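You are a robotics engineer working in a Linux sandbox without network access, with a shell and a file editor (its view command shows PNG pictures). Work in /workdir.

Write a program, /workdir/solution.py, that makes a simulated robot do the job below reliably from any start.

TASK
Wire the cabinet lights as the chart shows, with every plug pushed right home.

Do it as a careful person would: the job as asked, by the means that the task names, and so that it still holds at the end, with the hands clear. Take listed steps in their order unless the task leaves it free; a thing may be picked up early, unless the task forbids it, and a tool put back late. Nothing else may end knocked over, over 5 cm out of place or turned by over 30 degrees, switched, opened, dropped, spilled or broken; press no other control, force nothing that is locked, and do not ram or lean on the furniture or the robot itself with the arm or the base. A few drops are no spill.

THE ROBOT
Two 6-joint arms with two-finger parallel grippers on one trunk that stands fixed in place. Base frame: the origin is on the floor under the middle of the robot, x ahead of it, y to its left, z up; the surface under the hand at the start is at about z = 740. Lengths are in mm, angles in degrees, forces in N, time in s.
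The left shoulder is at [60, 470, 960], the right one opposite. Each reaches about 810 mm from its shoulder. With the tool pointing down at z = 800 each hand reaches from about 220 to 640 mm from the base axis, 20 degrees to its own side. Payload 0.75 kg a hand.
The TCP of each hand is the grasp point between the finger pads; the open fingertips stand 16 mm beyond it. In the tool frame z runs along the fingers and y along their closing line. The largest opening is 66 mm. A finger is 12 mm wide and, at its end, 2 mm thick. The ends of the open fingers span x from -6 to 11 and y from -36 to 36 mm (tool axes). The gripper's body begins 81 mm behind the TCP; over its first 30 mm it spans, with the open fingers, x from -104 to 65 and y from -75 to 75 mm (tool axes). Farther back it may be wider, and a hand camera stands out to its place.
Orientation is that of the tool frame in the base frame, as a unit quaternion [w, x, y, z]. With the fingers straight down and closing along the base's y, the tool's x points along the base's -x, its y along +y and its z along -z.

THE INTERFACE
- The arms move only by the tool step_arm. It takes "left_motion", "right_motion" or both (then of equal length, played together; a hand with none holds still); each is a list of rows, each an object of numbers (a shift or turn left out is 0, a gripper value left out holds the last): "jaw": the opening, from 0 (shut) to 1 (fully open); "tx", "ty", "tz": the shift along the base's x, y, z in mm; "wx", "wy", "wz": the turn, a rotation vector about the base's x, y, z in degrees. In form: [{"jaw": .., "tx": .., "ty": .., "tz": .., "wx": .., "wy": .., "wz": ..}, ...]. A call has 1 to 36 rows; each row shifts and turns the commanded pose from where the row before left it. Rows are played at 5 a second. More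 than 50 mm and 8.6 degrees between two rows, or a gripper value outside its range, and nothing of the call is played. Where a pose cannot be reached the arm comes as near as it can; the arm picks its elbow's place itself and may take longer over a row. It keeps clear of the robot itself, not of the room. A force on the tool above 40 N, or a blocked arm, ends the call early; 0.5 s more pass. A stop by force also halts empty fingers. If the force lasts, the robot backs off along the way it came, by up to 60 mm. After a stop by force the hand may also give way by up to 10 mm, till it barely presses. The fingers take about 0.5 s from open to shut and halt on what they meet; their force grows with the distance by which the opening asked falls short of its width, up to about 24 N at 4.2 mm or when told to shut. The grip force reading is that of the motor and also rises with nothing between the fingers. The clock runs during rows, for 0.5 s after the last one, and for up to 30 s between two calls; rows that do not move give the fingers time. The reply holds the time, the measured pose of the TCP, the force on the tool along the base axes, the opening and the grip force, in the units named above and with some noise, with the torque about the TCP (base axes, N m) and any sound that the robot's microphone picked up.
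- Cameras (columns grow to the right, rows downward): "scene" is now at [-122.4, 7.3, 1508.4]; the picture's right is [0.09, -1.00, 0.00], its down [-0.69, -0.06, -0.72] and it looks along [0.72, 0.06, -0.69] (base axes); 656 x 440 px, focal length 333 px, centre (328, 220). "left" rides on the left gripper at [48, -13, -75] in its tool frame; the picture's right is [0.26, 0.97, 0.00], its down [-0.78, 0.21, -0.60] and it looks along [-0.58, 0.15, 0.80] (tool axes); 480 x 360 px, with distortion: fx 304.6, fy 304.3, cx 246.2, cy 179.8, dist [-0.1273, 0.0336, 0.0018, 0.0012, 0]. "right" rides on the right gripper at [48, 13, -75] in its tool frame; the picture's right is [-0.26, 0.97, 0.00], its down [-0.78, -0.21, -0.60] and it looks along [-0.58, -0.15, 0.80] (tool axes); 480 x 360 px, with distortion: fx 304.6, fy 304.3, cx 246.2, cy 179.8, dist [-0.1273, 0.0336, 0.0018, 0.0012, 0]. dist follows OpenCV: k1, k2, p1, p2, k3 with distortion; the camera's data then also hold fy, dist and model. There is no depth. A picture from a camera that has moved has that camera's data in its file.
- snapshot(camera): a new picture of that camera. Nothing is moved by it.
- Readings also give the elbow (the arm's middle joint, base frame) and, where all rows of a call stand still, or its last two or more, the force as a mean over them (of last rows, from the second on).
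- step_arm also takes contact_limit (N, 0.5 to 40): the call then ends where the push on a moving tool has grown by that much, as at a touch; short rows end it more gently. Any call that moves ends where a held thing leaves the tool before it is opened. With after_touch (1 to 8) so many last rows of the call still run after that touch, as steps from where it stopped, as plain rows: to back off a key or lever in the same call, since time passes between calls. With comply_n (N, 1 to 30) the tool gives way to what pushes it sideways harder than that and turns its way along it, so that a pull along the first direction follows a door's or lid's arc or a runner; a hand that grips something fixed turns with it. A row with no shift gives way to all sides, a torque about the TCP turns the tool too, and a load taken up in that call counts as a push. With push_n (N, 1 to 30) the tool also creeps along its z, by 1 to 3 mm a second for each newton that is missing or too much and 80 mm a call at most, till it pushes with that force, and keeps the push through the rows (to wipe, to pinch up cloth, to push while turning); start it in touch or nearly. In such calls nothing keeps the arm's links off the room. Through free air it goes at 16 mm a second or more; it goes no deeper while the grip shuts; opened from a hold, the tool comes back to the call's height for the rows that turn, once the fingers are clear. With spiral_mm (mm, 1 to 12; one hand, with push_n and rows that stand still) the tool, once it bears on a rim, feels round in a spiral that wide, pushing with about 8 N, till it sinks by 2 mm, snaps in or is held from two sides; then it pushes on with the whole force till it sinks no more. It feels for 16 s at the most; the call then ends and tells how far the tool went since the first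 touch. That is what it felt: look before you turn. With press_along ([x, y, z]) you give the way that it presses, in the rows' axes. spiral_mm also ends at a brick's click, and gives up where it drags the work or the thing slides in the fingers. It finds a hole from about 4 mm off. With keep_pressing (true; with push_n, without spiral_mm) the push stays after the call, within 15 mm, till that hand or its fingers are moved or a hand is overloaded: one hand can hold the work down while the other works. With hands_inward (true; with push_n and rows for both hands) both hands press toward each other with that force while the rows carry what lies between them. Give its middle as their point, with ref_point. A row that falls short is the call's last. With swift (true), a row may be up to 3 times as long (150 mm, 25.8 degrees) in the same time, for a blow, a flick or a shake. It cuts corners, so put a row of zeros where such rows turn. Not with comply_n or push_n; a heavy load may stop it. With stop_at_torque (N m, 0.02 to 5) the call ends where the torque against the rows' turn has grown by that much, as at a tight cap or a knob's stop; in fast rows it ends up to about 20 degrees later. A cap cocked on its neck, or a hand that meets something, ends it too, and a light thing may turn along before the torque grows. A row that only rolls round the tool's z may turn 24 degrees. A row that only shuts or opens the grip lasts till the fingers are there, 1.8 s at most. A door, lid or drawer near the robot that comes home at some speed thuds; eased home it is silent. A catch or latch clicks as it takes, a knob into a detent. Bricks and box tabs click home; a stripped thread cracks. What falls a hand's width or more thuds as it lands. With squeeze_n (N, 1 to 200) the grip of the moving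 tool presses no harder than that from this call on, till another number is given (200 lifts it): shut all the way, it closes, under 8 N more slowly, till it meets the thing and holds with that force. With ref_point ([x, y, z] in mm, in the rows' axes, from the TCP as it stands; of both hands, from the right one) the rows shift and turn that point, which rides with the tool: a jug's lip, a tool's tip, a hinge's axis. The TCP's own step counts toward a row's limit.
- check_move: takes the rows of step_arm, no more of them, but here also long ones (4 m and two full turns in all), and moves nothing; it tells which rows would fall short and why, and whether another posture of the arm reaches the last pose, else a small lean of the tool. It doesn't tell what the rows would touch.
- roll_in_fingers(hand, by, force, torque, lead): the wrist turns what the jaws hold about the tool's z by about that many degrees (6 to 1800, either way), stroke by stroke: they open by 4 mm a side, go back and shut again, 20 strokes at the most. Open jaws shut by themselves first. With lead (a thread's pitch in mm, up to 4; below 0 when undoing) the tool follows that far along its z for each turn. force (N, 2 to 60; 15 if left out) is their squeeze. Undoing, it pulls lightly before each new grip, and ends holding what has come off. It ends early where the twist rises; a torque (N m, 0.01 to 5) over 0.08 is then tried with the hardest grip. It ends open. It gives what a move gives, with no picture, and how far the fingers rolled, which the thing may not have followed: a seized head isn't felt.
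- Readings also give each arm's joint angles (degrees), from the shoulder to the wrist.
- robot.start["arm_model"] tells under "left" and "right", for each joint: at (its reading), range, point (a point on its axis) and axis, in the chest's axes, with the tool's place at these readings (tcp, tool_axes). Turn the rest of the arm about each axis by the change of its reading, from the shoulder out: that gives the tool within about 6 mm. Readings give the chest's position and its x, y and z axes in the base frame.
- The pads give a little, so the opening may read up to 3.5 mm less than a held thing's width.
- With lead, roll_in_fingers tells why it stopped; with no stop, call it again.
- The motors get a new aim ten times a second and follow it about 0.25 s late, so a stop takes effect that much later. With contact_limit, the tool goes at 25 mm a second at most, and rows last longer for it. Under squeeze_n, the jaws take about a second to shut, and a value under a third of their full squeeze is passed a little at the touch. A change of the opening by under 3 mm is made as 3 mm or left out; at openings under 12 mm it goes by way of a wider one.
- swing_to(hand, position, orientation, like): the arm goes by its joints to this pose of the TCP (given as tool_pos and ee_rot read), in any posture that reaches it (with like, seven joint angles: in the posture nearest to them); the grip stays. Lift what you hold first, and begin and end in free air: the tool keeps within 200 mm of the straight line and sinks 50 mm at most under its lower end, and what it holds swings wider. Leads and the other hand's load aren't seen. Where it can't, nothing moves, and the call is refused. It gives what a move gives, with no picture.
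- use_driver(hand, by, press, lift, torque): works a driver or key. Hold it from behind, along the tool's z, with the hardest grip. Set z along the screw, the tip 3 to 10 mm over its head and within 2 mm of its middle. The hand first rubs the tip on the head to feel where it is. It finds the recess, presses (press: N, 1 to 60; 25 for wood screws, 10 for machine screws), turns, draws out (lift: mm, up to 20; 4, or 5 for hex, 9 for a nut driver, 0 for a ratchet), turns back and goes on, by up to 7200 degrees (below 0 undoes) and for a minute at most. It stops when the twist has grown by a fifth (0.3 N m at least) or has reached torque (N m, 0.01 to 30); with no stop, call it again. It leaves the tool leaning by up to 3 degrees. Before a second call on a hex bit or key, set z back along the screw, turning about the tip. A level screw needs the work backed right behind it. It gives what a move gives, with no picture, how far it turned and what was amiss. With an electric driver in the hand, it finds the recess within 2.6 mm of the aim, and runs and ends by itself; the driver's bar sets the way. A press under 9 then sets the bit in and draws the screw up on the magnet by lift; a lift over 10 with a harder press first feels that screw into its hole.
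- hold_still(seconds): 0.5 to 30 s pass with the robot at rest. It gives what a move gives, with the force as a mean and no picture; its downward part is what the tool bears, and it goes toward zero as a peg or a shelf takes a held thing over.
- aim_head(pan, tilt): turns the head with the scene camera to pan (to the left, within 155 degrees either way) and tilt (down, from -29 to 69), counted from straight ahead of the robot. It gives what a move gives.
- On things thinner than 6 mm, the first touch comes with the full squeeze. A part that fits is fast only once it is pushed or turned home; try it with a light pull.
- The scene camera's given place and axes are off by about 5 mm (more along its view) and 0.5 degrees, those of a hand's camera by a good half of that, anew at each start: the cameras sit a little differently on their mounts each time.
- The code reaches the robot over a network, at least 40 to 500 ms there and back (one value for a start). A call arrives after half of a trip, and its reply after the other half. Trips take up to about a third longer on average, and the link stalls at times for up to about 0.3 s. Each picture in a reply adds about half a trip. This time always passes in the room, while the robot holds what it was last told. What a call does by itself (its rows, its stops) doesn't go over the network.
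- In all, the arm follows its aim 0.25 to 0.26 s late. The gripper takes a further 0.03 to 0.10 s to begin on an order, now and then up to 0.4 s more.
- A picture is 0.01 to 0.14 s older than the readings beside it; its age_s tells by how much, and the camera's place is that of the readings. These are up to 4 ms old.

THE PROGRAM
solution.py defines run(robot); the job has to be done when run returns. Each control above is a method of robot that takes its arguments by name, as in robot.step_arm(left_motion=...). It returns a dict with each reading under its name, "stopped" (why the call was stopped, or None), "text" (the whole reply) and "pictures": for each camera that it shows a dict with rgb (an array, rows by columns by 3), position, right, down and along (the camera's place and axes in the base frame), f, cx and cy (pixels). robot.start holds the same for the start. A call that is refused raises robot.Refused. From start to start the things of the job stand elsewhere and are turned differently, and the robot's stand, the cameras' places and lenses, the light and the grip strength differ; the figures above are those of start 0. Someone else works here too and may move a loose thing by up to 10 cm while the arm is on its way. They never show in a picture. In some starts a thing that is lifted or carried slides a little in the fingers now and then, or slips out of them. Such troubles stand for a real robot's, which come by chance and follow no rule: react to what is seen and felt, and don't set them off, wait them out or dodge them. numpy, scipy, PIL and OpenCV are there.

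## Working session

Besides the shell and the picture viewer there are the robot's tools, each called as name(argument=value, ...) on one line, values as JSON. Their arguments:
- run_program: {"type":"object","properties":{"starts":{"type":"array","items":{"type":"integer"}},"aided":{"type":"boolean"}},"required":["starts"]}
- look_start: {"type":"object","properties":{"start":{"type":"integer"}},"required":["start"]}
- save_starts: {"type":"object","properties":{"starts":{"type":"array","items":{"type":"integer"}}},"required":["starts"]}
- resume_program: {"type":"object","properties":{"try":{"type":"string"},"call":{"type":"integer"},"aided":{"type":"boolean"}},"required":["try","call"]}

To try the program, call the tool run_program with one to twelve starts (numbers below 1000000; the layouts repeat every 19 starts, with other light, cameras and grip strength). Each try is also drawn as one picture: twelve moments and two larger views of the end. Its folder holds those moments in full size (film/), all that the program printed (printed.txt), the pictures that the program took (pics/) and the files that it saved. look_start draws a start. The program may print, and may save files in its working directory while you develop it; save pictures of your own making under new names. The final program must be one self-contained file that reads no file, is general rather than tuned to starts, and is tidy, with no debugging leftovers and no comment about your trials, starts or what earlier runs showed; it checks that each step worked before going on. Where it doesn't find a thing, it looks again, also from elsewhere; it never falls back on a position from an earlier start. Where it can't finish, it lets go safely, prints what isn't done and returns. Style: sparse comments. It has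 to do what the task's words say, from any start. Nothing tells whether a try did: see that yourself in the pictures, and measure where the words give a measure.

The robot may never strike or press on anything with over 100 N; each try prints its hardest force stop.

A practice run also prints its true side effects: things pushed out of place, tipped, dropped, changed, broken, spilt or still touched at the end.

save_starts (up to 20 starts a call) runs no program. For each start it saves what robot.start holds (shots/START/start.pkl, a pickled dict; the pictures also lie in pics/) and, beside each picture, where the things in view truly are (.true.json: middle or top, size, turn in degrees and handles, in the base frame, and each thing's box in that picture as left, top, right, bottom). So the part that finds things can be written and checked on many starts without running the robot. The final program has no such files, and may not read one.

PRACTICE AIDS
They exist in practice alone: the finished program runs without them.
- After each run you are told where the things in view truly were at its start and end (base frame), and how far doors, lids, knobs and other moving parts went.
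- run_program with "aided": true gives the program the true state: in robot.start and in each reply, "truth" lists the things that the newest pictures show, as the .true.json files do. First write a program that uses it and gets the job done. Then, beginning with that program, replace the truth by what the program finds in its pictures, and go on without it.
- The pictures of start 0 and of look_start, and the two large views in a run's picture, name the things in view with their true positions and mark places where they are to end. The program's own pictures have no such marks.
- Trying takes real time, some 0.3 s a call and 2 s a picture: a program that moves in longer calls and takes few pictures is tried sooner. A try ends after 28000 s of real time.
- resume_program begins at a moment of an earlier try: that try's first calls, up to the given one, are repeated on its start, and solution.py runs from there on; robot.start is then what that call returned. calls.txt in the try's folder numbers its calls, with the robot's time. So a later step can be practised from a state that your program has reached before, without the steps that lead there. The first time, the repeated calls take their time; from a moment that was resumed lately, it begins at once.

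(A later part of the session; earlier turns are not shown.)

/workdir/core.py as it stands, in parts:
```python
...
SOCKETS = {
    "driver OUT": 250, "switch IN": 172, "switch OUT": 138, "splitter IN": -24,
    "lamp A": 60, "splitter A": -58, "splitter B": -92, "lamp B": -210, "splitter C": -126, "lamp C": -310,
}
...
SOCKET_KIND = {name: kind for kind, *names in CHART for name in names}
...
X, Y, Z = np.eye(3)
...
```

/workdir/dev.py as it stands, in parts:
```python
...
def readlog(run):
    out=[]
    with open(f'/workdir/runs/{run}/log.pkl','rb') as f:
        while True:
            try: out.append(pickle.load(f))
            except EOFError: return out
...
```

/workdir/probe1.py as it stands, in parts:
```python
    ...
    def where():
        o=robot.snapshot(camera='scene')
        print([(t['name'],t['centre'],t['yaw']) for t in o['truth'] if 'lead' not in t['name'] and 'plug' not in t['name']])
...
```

```bash
cd /workdir; md5sum solution.py; cat fin.py; ls runs/032_start199; ls runs/032_start199/pics | tail -14; tail -c 600 runs/032_start199/calls.txt; for r in runs/032_*; do echo $r $(grep -o "snap\b" $r/calls.txt | wc -l) $(grep -c "pop" $r/calls.txt); done
```

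```text
caefea9ce361173edb4f4ceed4559cff  solution.py
# snaps and true depths (aided runs)
import sys,numpy as np
from dev import readlog
from core import SOCKETS,SOCKET_KIND
for run in sys.argv[1:]:
    L=readlog(run);snaps=[n for n,(a,k,o) in enumerate(L) if 'snap' in o.get('text','').replace('snapshot','')];pops=[n for n,(a,k,o) in enumerate(L) if 'pop' in o.get('text','')]
    P=None;D={}
    for n,(name,k,o) in enumerate(L):
        T=o.get('truth') or []
        for t in T:
            if t['name']=='light panel': P=t
        if P is None: continue
        a=np.radians(P['yaw']+90) if 'yaw' in P else np.radians(P['turn']+90);R=np.array([[np.cos(a),np.sin(a)],[-np.sin(a),np.cos(a)]])
        for t in T:
            if t['name'].endswith(' plug'):
                q=R@(np.array(t['centre'][:2])-P['centre'][:2])+[63,-10]
                for s,y in SOCKETS.items():
                    if abs(q[1]-y)<5 and -40<q[0]<5 and t['name'].startswith(SOCKET_KIND[s]): D[s]=q[0]+(3 if SOCKET_KIND[s]=='black' else 11)
    print(run,len(snaps),'snaps',pops,' '.join(f"{D[s]:.1f}" if s in D else '--' for s in SOCKETS))
calls.txt
film
film.png
pics
printed.txt
solution.py
736_right.json
736_right.png
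738_right.json
738_right.png
748_right.json
748_right.png
754_right.json
754_right.png
756_right.json
756_right.png
759_left.json
759_left.png
761_left.json
761_left.png
pshot
679 1051.9 s step_arm
680 1052.1 s snapshot
681 1054.2 s step_arm
682 1054.4 s snapshot
683 1055.9 s step_arm
684 1057.2 s step_arm
685 1058.5 s step_arm
686 1060.0 s step_arm
687 1061.3 s step_arm
688 1062.7 s step_arm
689 1064.0 s step_arm
690 1065.5 s step_arm
691 1066.8 s step_arm
692 1067.0 s snapshot
693 1068.5 s step_arm
694 1069.8 s step_arm
695 1075.0 s step_arm
696 1077.1 s step_arm
697 1077.4 s snapshot
698 1079.9 s step_arm
699 1080.2 s snapshot
700 1084.0 s step_arm
701 1087.1 s step_arm
702 1087.3 s snapshot
703 1089.6 s step_arm
704 1089.8 s snapshot
705 1092.2 s step_arm
runs/032_start190 0 0
runs/032_start192 0 0
runs/032_start193 0 0
runs/032_start195 0 0
runs/032_start196 0 0
runs/032_start199 0 0
runs/032_start200 0 0
runs/032_start201 0 0
runs/032_start203 0 0
runs/032_start204 0 0
runs/032_start207 0 0
runs/032_start208 0 0
```

```bash
cd /workdir && python fin.py $(ls runs | grep -E '^(031|026)_') 2>&1 | cut -c1-220
```

```text
026_start152 10 snaps [] -1.0 0.0 0.0 0.0 0.0 0.0 0.0 -1.0 -1.0 0.0
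026_start153 10 snaps [] -1.0 0.0 0.0 0.0 0.0 0.0 0.0 0.0 0.0 0.0
026_start154 5 snaps [] 0.5 -0.2 0.4 -1.8 -0.2 -22.2 -- -- -- --
026_start155 10 snaps [] 0.0 0.0 0.0 0.0 0.0 -1.0 0.0 -1.0 0.0 -2.0
026_start156 10 snaps [] 1.0 0.0 -1.0 0.0 0.0 0.0 -1.0 -1.0 0.0 -1.0
026_start158 10 snaps [] -3.0 -2.0 -2.0 -1.0 -1.0 -3.0 0.0 1.0 1.0 1.0
026_start161 10 snaps [] -1.0 -3.0 0.0 0.0 0.0 0.0 0.0 -3.0 0.0 -1.0
026_start163 10 snaps [] 1.0 0.0 0.0 0.0 0.0 0.0 -1.0 0.0 0.0 -1.0
026_start165 10 snaps [] 0.0 -1.0 0.0 0.0 0.0 -1.0 0.0 -2.0 -1.0 -1.0
026_start166 10 snaps [] 2.0 1.0 1.0 -1.0 0.0 0.0 -1.0 -5.0 -1.0 -2.0
026_start169 0 snaps [] -35.0 -36.0 -- -- -- -- -- -- -- --
026_start170 10 snaps [] 1.0 0.0 0.0 -1.0 -1.0 0.0 -1.0 -1.0 -1.0 -2.0
031_start177 10 snaps [] -1.0 -1.0 -2.0 0.0 -1.0 -1.0 -1.0 0.0 -1.0 0.0
031_start180 10 snaps [] 1.0 1.0 1.0 0.0 0.0 0.0 0.0 -1.0 0.0 -1.0
031_start184 11 snaps [730] -1.5 -0.2 -0.6 0.2 -0.2 -0.2 0.4 0.5 0.0 -0.8
031_start185 10 snaps [] 2.0 1.0 1.0 0.0 1.0 0.0 0.0 -1.0 -1.0 -2.0
031_start188 8 snaps [] 0.0 1.0 0.0 0.0 -1.0 0.0 -1.0 -1.0 -- --
```

```bash
cd /workdir && cat > dep.py <<'E'
# depth history of each plug after its snap, against the panel's true pose (yaw fitted from rounding-free neighbours is not available)
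import sys,numpy as np
from dev import readlog
from core import SOCKETS,SOCKET_KIND
for spec in sys.argv[1:]:
    run,*only=spec.split(':');L=readlog(run);P=None;H={s:[] for s in SOCKETS};snaps=[]
    for n,(name,k,o) in enumerate(L):
        if 'snap' in o.get('text','').replace('snapshot',''): snaps.append(n)
        T=o.get('truth') or []
        for t in T:
            if t['name']=='light panel': P=t
        if P is None: continue
        for t in T:
            if t['name'].endswith(' plug'):
                q=(np.array(t['centre'][:2])-P['centre'][:2])+[63,-10]
                for s,y in SOCKETS.items():
                    if abs(q[1]-y)<5 and -25<q[0]<5 and t['name'].startswith(SOCKET_KIND[s]):
                        v=(t['centre'][0],P['centre'][0],t['tilt'])
                        if not H[s] or H[s][-1][1]!=v: H[s].append((n,v))
    print(run,snaps)
    for s in only or SOCKETS: print('  ',s,' '.join(f'{n}:{v[0]:.0f}/{v[1]:.0f}/{v[2]}' for n,v in H[s][-12:]))
E
python dep.py "026_start166:lamp B:splitter C:lamp C" "026_start161:switch IN:lamp B:switch OUT" "026_start158:driver OUT:splitter A" "026_start165:lamp B"
```

```text
026_start166 [58, 146, 208, 265, 327, 393, 493, 549, 604, 657]
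   lamp B 480:365/451/91 484:369/451/91 487:370/451/91 489:372/451/91 491:373/451/91 495:372/451/91 497:372/451/89
   splitter C 598:369/451/89 600:370/451/89 602:371/451/89 603:372/451/89 604:376/451/89 607:376/451/90 608:376/451/89 610:376/451/90
   lamp C 650:365/451/93 652:370/451/88 655:371/451/88 656:372/451/88 657:375/451/88 659:375/451/89
026_start161 [65, 137, 196, 263, 325, 382, 448, 512, 561, 615]
   switch IN 112:385/453/89 128:385/454/89 436:385/455/89 442:386/455/89 513:386/456/89 520:386/455/89 561:386/456/89 564:386/455/89 568:386/456/89 570:386/455/89 615:386/456/89 625:386/455/89
   lamp B 446:379/455/88 449:378/455/89 450:378/455/88 454:378/455/89 513:378/456/89 520:378/455/89 561:378/456/89 564:378/455/89 568:378/456/89 570:378/455/89 615:378/456/89 625:378/455/89
   switch OUT 262:387/454/91 263:388/454/90 436:388/455/90 441:389/455/90 513:389/456/90 520:389/455/90 561:389/456/90 564:389/455/90 568:389/456/90 570:389/455/90 615:389/456/90 625:389/455/90
026_start158 [57, 117, 227, 284, 344, 421, 478, 537, 590, 646]
   driver OUT 109:365/444/90 111:366/444/90 113:368/444/90 114:369/444/90 115:371/444/90 116:372/444/90 117:375/444/90 118:376/444/90 335:377/444/90 343:377/445/90 642:378/446/90 646:378/447/90
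   splitter A 333:360/444/86 335:365/444/86 338:365/444/87 340:366/444/87 341:366/444/88 342:367/444/88 343:368/445/88 344:369/445/88 656:370/447/88
026_start165 [57, 129, 202, 264, 329, 399, 512, 569, 625, 686]
   lamp B 562:375/455/89 566:376/455/89 569:379/455/90
```

```bash
cd /workdir && cat > dep2.py <<'E'
import sys,numpy as np,pickle,os
from dev import readlog
from core import SOCKETS,SOCKET_KIND
rows=[]
for run in sys.argv[1:]:
    L=readlog(run);P=None;X={s:{} for s in SOCKETS};snaps=[];Ys={}
    for n,(name,k,o) in enumerate(L):
        if 'snap' in o.get('text','').replace('snapshot',''): snaps.append(n)
        T=o.get('truth') or []
        for t in T:
            if t['name']=='light panel': P=t
        if P is None: continue
        for t in T:
            if t['name'].endswith(' plug'):
                q=(np.array(t['centre'][:2])-P['centre'][:2])+[63,-10]
                for s,y in SOCKETS.items():
                    if abs(q[1]-y)<5 and -25<q[0]<8 and t['name'].startswith(SOCKET_KIND[s]): X[s][n]=(q[0]+(3 if SOCKET_KIND[s]=='black' else 11),t['tilt'])
    fin={s:X[s][max(X[s])][0] for s in SOCKETS if X[s]}
    if len(fin)<8: continue
    y=np.array([SOCKETS[s] for s in fin]);d=np.array(list(fin.values()));w=np.ones(len(y))
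    for _ in range(6): c=np.polyfit(y,d,1,w=w);w=np.where(d<np.polyval(c,y)-0.7,0.15,1)
    for n in snaps:
        S=[s for s in SOCKETS if n in X[s] and not any(m<n-120 for m in X[s])]
        if not S: continue
        s=max(S,key=lambda s:min(X[s]));h=np.polyval(c,SOCKETS[s]);g=lambda m:X[s][m][0]-h if m in X[s] else np.nan
        side='left' if 'left_motion' in L[n][1] else 'right'
        rows.append((fin[s]-h,run[9:],s,n,[g(n+j) for j in (-3,-2,-1,0,1,2,3,4,5,6,7)],X[s][n][1],L[n-1][2].get(side+'_mean force'),L[n][2].get(side+'_mean force')))
rows.sort(key=lambda r:r[0])
print(len(rows),np.histogram([r[0] for r in rows],[-9,-3.5,-2.5,-1.5,-0.5,0.5,1.5,9])[0])
for r in rows[:26]+rows[90:96]: print('%.1f'%r[0],*r[1:4],' '.join('%.0f'%v for v in r[4][:3]),'|',' '.join('%.0f'%v for v in r[4][3:]),'tilt',r[5],r[6] and np.round(r[6]),r[7] and np.round(r[7]))
pre=np.array([r[4][2] for r in rows]);print('before snap',np.histogram(pre[~np.isnan(pre)],np.arange(-8.5,1))[0])
E
python dep2.py $(ls runs | grep -E '^(031|026|023)_')
```

```text
266 [  0   5   1  42 198  19   0]
-19.2 143 splitter IN 224 -9 -9 -2 | 1 1 1 1 1 1 1 1 tilt 90 [-20.   7.  -2.] [-17.   3.  -1.]
-3.5 166 lamp B 493 -3 -2 -2 | -2 -2 -3 -3 -3 -3 -3 -3 tilt 91 [-29.  -5.   3.] [-34.  -9.   2.]
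-3.0 161 switch IN 65 -3 -3 -2 | -1 -1 -1 -1 -1 -1 -1 -1 tilt 90 [-23.   2.   3.] [-23.   2.   2.]
-3.0 161 lamp B 448 -3 -2 -2 | -2 -3 -3 -3 -3 -3 -3 -3 tilt 88 [-34.  -7.   2.] [-33.  -6.   2.]
-2.8 150 splitter B 557 -1 -1 -1 | 1 1 1 1 1 1 1 1 tilt 89 [-30.   8.   4.] [-32.  11.  -1.]
-2.7 158 splitter A 344 -4 -3 -3 | -2 -2 -2 -2 -2 -2 -2 -2 tilt 88 [-23. -11.   2.] [-23.  -6.   2.]
-1.7 134 splitter C 539 -5 -5 -5 | -2 -2 -2 -2 -2 -2 -2 -2 tilt 92 [-15.  -6.   3.] [-15.  -6.   1.]
-1.4 184 lamp C 942 -5 -5 -4 | -1 -1 -1 -1 -1 -1 -1 -1 tilt 92 [-23.  -7.   4.] [-18.  -2.   1.]
-1.4 151 splitter C 629 -11 -4 -4 | -1 -1 -1 -1 -1 -1 -1 -1 tilt 90 None [-20. -16.   2.]
-1.3 156 switch OUT 255 -6 -4 -2 | -2 -1 -1 -1 -1 -1 -1 -1 tilt 90 [-22.   5.  -4.] [-20.   2.  -3.]
-1.3 147 switch IN 66 -7 -3 -2 | -2 -2 -2 -2 -2 -2 -2 -2 tilt 90 [-22.   1.   1.] [-25.   3.   2.]
-1.3 136 lamp C 655 -5 -5 -3 | -1 -1 -1 -1 -1 -1 -1 -1 tilt 90 [-14.  -1.   6.] [-14.  -4.   5.]
-1.3 155 lamp C 695 -4 -4 -2 | -1 -1 -1 -1 -1 -1 -1 -1 tilt 92 [-22.  -2.   7.] [-22.  -3.   4.]
-1.2 165 lamp B 569 -4 -4 -4 | -1 -1 -1 -1 -1 -1 -1 -1 tilt 90 [-17. -10.   2.] [-16.  -5.  -2.]
-1.1 152 driver OUT 132 -4 -3 -2 | -1 -2 -2 -2 -1 -1 -1 -1 tilt 91 [-21.   2.  -2.] [-21.   2.  -2.]
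-1.1 134 switch IN 65 -7 -4 -1 | -0 -0 -0 -0 -0 -0 -0 -0 tilt 90 [-21.   4.   0.] [-25.   7.  -1.]
-1.0 177 switch OUT 248 -4 -3 -2 | -1 -0 -0 -0 -0 -0 -0 -0 tilt 91 [-24.   5.   2.] [-25.   4.   1.]
-1.0 165 switch IN 57 -10 -4 -3 | -1 -1 -1 -1 -1 -1 -1 -1 tilt 90 [-22.   4.  -2.] [-21.   2.  -2.]
-1.0 161 driver OUT 137 -4 -3 -3 | -1 -1 -1 -1 -1 -1 -1 -1 tilt 90 [-24.   3.  -2.] [-22.   2.  -2.]
-1.0 161 lamp C 615 -5 -4 -3 | -2 -2 -2 -2 -2 -2 -2 -2 tilt 90 [-16.  -4.   5.] [-12.   1.   2.]
-1.0 184 driver OUT 135 -9 -7 -5 | -5 -4 -4 -4 -4 -4 -4 -4 tilt 90 [-19.  -0.  -2.] [-20.   3.  -3.]
-1.0 188 lamp A 401 -4 -2 -2 | -1 -1 -1 -1 -1 -1 -1 -1 tilt 92 [-17.   6.   0.] [-17.   5.  -1.]
-0.8 150 splitter A 417 -3 -3 -1 | 0 0 0 0 0 0 0 0 tilt 90 [-19.   5.   4.] [-21.   9.   3.]
-0.8 163 splitter B 543 -4 -4 -4 | 0 0 -1 -1 -1 -1 -1 -1 tilt 90 [-16.   0.   0.] [-13.  -1.   2.]
-0.8 170 lamp A 448 -5 -4 -4 | -1 -1 -1 -1 -1 -1 -1 -1 tilt 92 [-24.   5.   6.] [-25.   6.   1.]
-0.8 134 splitter A 379 -5 -5 -4 | 0 0 0 0 0 0 0 0 tilt 89 [-15.  -6.   2.] [-14.  -5.   2.]
-0.2 144 switch IN 64 -6 -4 -2 | 1 1 1 1 1 1 1 1 tilt 91 [-21.   4.   2.] [-20.   3.  -0.]
-0.2 170 lamp C 717 -5 -4 -3 | -0 -0 -0 -0 -0 -0 -0 -0 tilt 91 [-24.  -6.   4.] [-21.  -3.   1.]
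-0.2 142 driver OUT 126 -4 -3 -1 | -1 -0 -0 -0 -0 -0 -0 -0 tilt 91 [-23.   1.  -2.] [-22.   2.  -0.]
-0.2 144 switch OUT 252 -6 -4 -1 | -1 -1 -1 -1 -1 -1 -1 -1 tilt 91 [-14.   5.   1.] [-15.   4.   1.]
-0.2 184 splitter C 881 -5 -5 -4 | -0 -0 -0 -0 -0 -0 -0 -0 tilt 91 [-24.  -8.   1.] [-22.  -5.   0.]
-0.2 144 splitter IN 198 -7 -6 -1 | 1 1 1 1 1 1 1 1 tilt 91 [-23.   5.   1.] [-27.   9.   2.]
before snap [ 1  0  3 22 63 60 74 27  3]
```

```bash
cd /workdir && md5sum solution.py && wc -l src/*.py && cat src/c_arm.py
```

```text
caefea9ce361173edb4f4ceed4559cff  solution.py
   86 src/a_geometry.py
  331 src/b_vision.py
  269 src/c_arm.py
  220 src/d_find.py
  806 src/e_task.py
 1712 total
ROW_KEYS = ("tx", "ty", "tz", "wx", "wy", "wz")
JOINTS = [0, 1, 3, 4, 5, 6]
FULL_OPENING = 66.0
# In N: the hardest push on a plug, and the greatest reading that stays clear of the stop on force.
FIRM_PUSH, SAFE_FORCE = 27.0, 35.0
JOINT_STIFFNESS = np.array([170, 900, 800, 75, 160, 40])  # N m per radian
GRIPPER_CORNERS = np.array([(x, y, -81) for x in (-104, 65) for y in (-75, 75)])
# The wrist's distance from the shoulder: what is planned with, and what is never passed.
REACH, FULL_REACH = 588.0, 600.0
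# The robot's own trunk in the base frame, with a margin.
TRUNK_FRONT, TRUNK_TOP = 190.0, 845.0


def read_pose(reply, side):
    w, x, y, z = reply[side + "_ee_rot"]
    return pose(reply[side + "_tool_pos"], Rotation.from_quat([x, y, z, w]).as_matrix())


class Arm:
    """One arm with its camera. It learns from the pictures where the hand truly is, and moves it against friction."""

    def __init__(self, robot, side, base):
        self.robot, self.side, self.base = robot, side, base
        self.sign = 1 if side == "left" else -1
        self.model = robot.start["arm_model"][side]
        self.reply = robot.start
        self.mount, self.mount_share = None, -1.0
        # Errors of the readings: six joint offsets, then a pose error that wanders as the arm moves.
        self.errors = np.zeros(12)
        self.doubt = np.diag(np.repeat([0.7, 3.0, 0.0, 0.0], 3) ** 2)
        self.last_fix = None
        # Each joint stays put until its aim is a band away; slack is where the aim stands within that band.
        self.band = np.array([0.2, 0.75, 0.27, 0.12, 0.14, 0.12])
        self.slack = np.zeros(6)
        # The force that friction alone reads as while the hand goes forward.
        self.drag = np.zeros(3)
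        # popped: some plug other than the one being shoved was heard to come loose.
        self.snapped = self.popped = self.overloaded = False
        self.refresh()

    def refresh(self):
        chest = self.base @ pose(self.robot.start["chest position"], np.array(self.robot.start["chest axes"]).T)
        self.shoulder = carry(chest, self.model["point"][1])
        self.jacobian = self.tool_motions(chest)
        self.error_map = np.c_[self.jacobian, np.eye(6)]
        self.reading = self.base @ read_pose(self.reply, self.side)
        self.pose = nudged(self.reading, self.error_map @ self.errors)

    @property
    def angles(self):
        return np.array(self.reply[self.side + "_joint angles"])[JOINTS]

    @property
    def opening(self):
        return self.reply[self.side + "_opening"]

    @property
    def force(self):
        return self.base[:3, :3] @ self.reply.get(self.side + "_mean force", self.reply[self.side + "_ft_force"])

    def tool_motions(self, frame):
        """The tool's motion for one degree of each joint, with the chest at this frame."""
        axes, points = [], []
        for joint, angle in zip(JOINTS, self.angles):
            axis, point = unit(np.array(self.model["axis"][joint])), np.array(self.model["point"][joint])
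            axes.append(frame[:3, :3] @ axis)
            points.append(carry(frame, point))
            rotation = turn(axis * (angle - self.model["at"][joint]))
            frame = frame @ pose(point - rotation @ point, rotation)
        return np.c_[np.radians(np.cross(axes, carry(frame, self.model["tcp"]) - np.array(points))), axes].T

    def as_read(self, hand):
        return nudged(hand, -self.error_map @ self.errors)

    def stretch(self, hand):
        """How far the wrist would be from the shoulder with the hand at this pose; below the shoulder counts extra."""
        way = carry(self.as_read(hand), -200 * Z) - self.shoulder
        return np.linalg.norm(way) + 0.2 * max(10 - way[2], 0)

    def within_reach(self, hand, reach=REACH - 8):
        inward = unit(self.shoulder - carry(self.as_read(hand), -200 * Z))
        return nudged(hand, np.r_[max(self.stretch(hand) - reach, 0) * inward, 0, 0, 0])

    def clears_trunk(self, hand):
        x, _, z = carry(inverse(self.base) @ self.as_read(hand), GRIPPER_CORNERS).T
        return ((x > TRUNK_FRONT) | (z > TRUNK_TOP)).all()

    def twist(self, hand):
        """How far the wrist is rolled from its middle with the hand at this pose."""
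        x, y, _ = hand[:3, 3] - self.shoulder
        return (heading(hand) - np.degrees(np.arctan2(y, x))) % 360 - 180

    def play(self, steps, opening=None, rest=2, **options):
        """Play rows of pose steps, given in the panel's axes."""
        before, jacobian = self.angles, self.jacobian
        to_base = self.base[:3, :3].T
        rows = [dict(zip(ROW_KEYS, map(float, np.r_[to_base @ step[:3], to_base @ step[3:]]))) for step in steps]
        rows += [{"tx": 0.0} for _ in range(rest)]
        if opening is not None:
            rows[0]["jaw"] = float(opening / FULL_OPENING)
        self.reply = self.robot.step_arm(**{self.side + "_motion": rows}, **options)
        self.refresh()
        text = self.reply["text"]
        self.snapped = (self.snapped or "snap" in text) and "pop" not in text
        self.popped |= "pop" in text
        self.overloaded |= "passed its limit" in text
        moved = self.angles - before
        asked = np.linalg.lstsq((jacobian + self.jacobian) / 2, sum(steps, np.zeros(6)), rcond=1e-3)[0]
        slack = np.where(abs(moved) > 0.25, self.band * np.sign(moved), self.slack + asked - moved)
        self.slack = np.clip(slack, -self.band, self.band)
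        return self.reply

    def steps_for(self, change, pace, swing=6.0):
        count = int(max(1, np.ceil(np.linalg.norm(change[:3]) / pace), np.ceil(np.linalg.norm(change[3:]) / swing)))
        return [change / count] * count

    def take_up(self, change):
        """The extra step that brings each joint's aim to the edge of its band, ready for this motion."""
        jacobian = self.jacobian
        wanted = np.linalg.lstsq(jacobian, change, rcond=1e-3)[0]
        edge = np.where(abs(wanted) > 0.02, self.band * np.sign(wanted), self.slack)
        return jacobian @ (edge - self.slack)

    def move(self, *goals, opening=None, pace=30.0, **options):
        """Move through these poses, never rolling the wrist by way of its stop."""
        path = [self.pose]
        for goal in goals:
            if abs(self.twist(goal) - self.twist(path[-1])) > 150:
                middle = (path[-1][:3, 3] + goal[:3, 3]) / 2
                roll = (self.twist(goal) + self.twist(path[-1])) / 2 - self.twist(hand_pose(middle))
                path.append(hand_pose(middle, 0, roll))
            path.append(goal)
        places = [self.pose] + [self.within_reach(nudged(start, change), FULL_REACH) for start, end in zip(path, path[1:])
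                                for change in np.cumsum(self.steps_for(offset(start, end), pace), axis=0)]
        steps = [step for start, end in zip(places, places[1:]) for step in self.steps_for(offset(start, end), 36, 7)]
        steps[0] = steps[0] + self.take_up(steps[0])
        for first in range(0, len(steps), 32):
            self.play(steps[first:first + 32], opening, 1, **options)
            shortfalls = re.findall(r"short by ([\d.]+) mm", self.reply["text"])
            if self.reply["stopped"] or any(float(way) > 8 for way in shortfalls):
                raise Trouble(f"the {self.side} hand was stopped on its way")

    def travel(self, goal, height, **options):
        """Rise to the height, cross over and sink to the goal."""
        start = self.pose
        over = [self.within_reach(pose((*place[:2, 3], max(place[2, 3], height)), place[:3, :3]), REACH + 4)
                for place in (start, goal)]
        self.move(*over[int(start[2, 3] > height - 5):], *[goal] * int(goal[2, 3] < height), **options)

    def settle(self, goal, within, opening=None):
        """Move until the hand is at the goal."""
        for _ in range(4):
            self.move(goal, opening=opening)
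            miss = offset(self.pose, goal)
            if np.linalg.norm(miss[:3]) < within and np.linalg.norm(miss[3:]) < within:
                break

    def press(self, direction, force, rows, steps=(), **options):
        direction = self.base[:3, :3].T @ unit(direction)
        return self.play(steps, None, rows, push_n=force, press_along=direction.tolist(), **options)

    def glide(self, way):
        """Go forward through free air, and note the friction."""
        self.play([np.r_[way * X, 0, 0, 0] + self.take_up(np.r_[way * X, 0, 0, 0])])
        self.drag = np.clip(self.force, (-9, -13, -4), (0, 13, 4))

    def add_force(self, force):
        """Lead the aim of the soft joints so that the hand puts out this much more force."""
        torques = np.degrees(self.jacobian[:3].T @ force) / 1000
        self.play(self.steps_for(self.jacobian @ np.degrees(torques / JOINT_STIFFNESS), 15))

    def shove(self, sign, done):
        """Push (sign 1) or pull (-1) along x, ever harder, until done; at the limit, sway up and down. Then ease off."""
        sways, popped = [0, 7, 7, -7, -7, 7, 0], self.popped
        limit = min(FIRM_PUSH, np.sqrt(SAFE_FORCE ** 2 - self.drag[1] ** 2 - (abs(self.drag[2]) + 7) ** 2) + self.drag[0])
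        for _ in range(40):
            if done() or not sways:
                break
            load = sign * self.drag - self.force
            push = min(max(sign * load[0], 0) + 3.5, limit)
            self.add_force(sign * push * X + (sways.pop(0) if push == limit else 0) * Z - load)
            if self.reply["stopped"]:
                break
        for _ in range(4):
            if np.linalg.norm(self.force) > 3:
                self.add_force(self.force)
        self.slack, self.popped = np.zeros(6), popped

    def rebase(self, base):
        """Take the panel's new place, to be confirmed by the next fix."""
        self.base = base
        self.doubt[6:, 6:] += np.diag(np.repeat([5.0, 0.7], 3) ** 2)
        self.refresh()

    def jaws(self, opening, rest=5, **options):
        return self.play([], opening, rest, **options)

    def look(self):
        view = View(self.robot.snapshot(camera=self.side)["pictures"][self.side])
        return self.register(view)

    def register(self, view):
        if self.last_fix is None:
            self.find_mount(view)
        hide_fingers(view, self.mount, self.opening)
        view.camera = self.pose @ self.mount
        return view

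    def find_mount(self, view):
        """The camera's true place on the gripper, from where the open fingers show best in its first pictures."""
        given = inverse(read_pose(self.reply, self.side)) @ view.camera
        outline = finger_outline(self.opening)

        def mount(shift):
            return given @ pose(shift[:3], turn(shift[3] * Z))

        for ahead in (0, -4, 4, -8, 8, -12, 12):
            fit = fit_outline(view, lambda _: outline, lambda shift: inverse(mount(shift)),
                              np.diag([3.5, 3.5, 5, 0.5]) ** 2, 24, (0, 0, ahead, 0), spans=(7, 5, 3, 2, 2))
            if fit.share > self.mount_share:
                self.mount, self.mount_share = mount(fit.values), fit.share

    def fix(self, view, wide=False):
        """Correct the hand's pose by the boxes in the view; tells whether they were recognised."""
        doubt = self.doubt.copy()
        if wide:
            doubt[6:, 6:] += np.diag(np.repeat([12.0, 1.5], 3) ** 2)
        elif self.last_fix is None:
            return False
        else:
            travel = offset(self.last_fix, self.reading)
            way = np.linalg.norm(travel[:3]) / 100 + np.linalg.norm(travel[3:]) / 12
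            doubt[6:, 6:] += np.diag(np.repeat([0.7 + 1.2 * way, 0.15 + 0.4 * way], 3) ** 2)
        mapping, guess = self.error_map, self.pose
        prior = mapping @ doubt @ mapping.T

        def place(error):
            return inverse(nudged(guess, error) @ self.mount)

        if wide:
            start = offset(guess, match_row(view, 50, np.arange(-9, 9.1, 1.5))[0] @ inverse(self.mount))
            fit = fit_outline(view, panel_outline, place, prior, 4, start, spans=(8, 6, 5, 4, 3, 3, 2, 2))
        else:
            fit = fit_outline(view, panel_outline, place, prior, reach=12)
        if fit.support < (80 if wide else 15) or min(fit.share, self.mount_share) < 0.55:
            return False
        gain = doubt @ mapping.T @ np.linalg.inv(prior)
        self.errors = self.errors + gain @ fit.values
        self.errors[6:] += offset(nudged(self.reading, mapping @ self.errors), nudged(guess, fit.values))
        self.refresh()
        self.doubt = doubt - gain @ (prior - fit.covariance) @ gain.T
        self.last_fix = self.reading
        view.camera = self.pose @ self.mount
        return True


def find_panel(picture):
    """The robot's base in the panel frame, from a picture of the scene camera, or None."""
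    view = View(picture)
    given = view.camera
    view.camera = pose((-380, 0, -PANEL_Z)) @ given
    camera, likeness = match_row(view, 300, np.arange(-24, 25, 2.0))
    if likeness < 0.35:
        return None
    view.camera = camera
    view.camera, _ = match_row(view, 20, np.arange(-1.5, 1.6, 0.25))
    return view.camera @ inverse(given)
```

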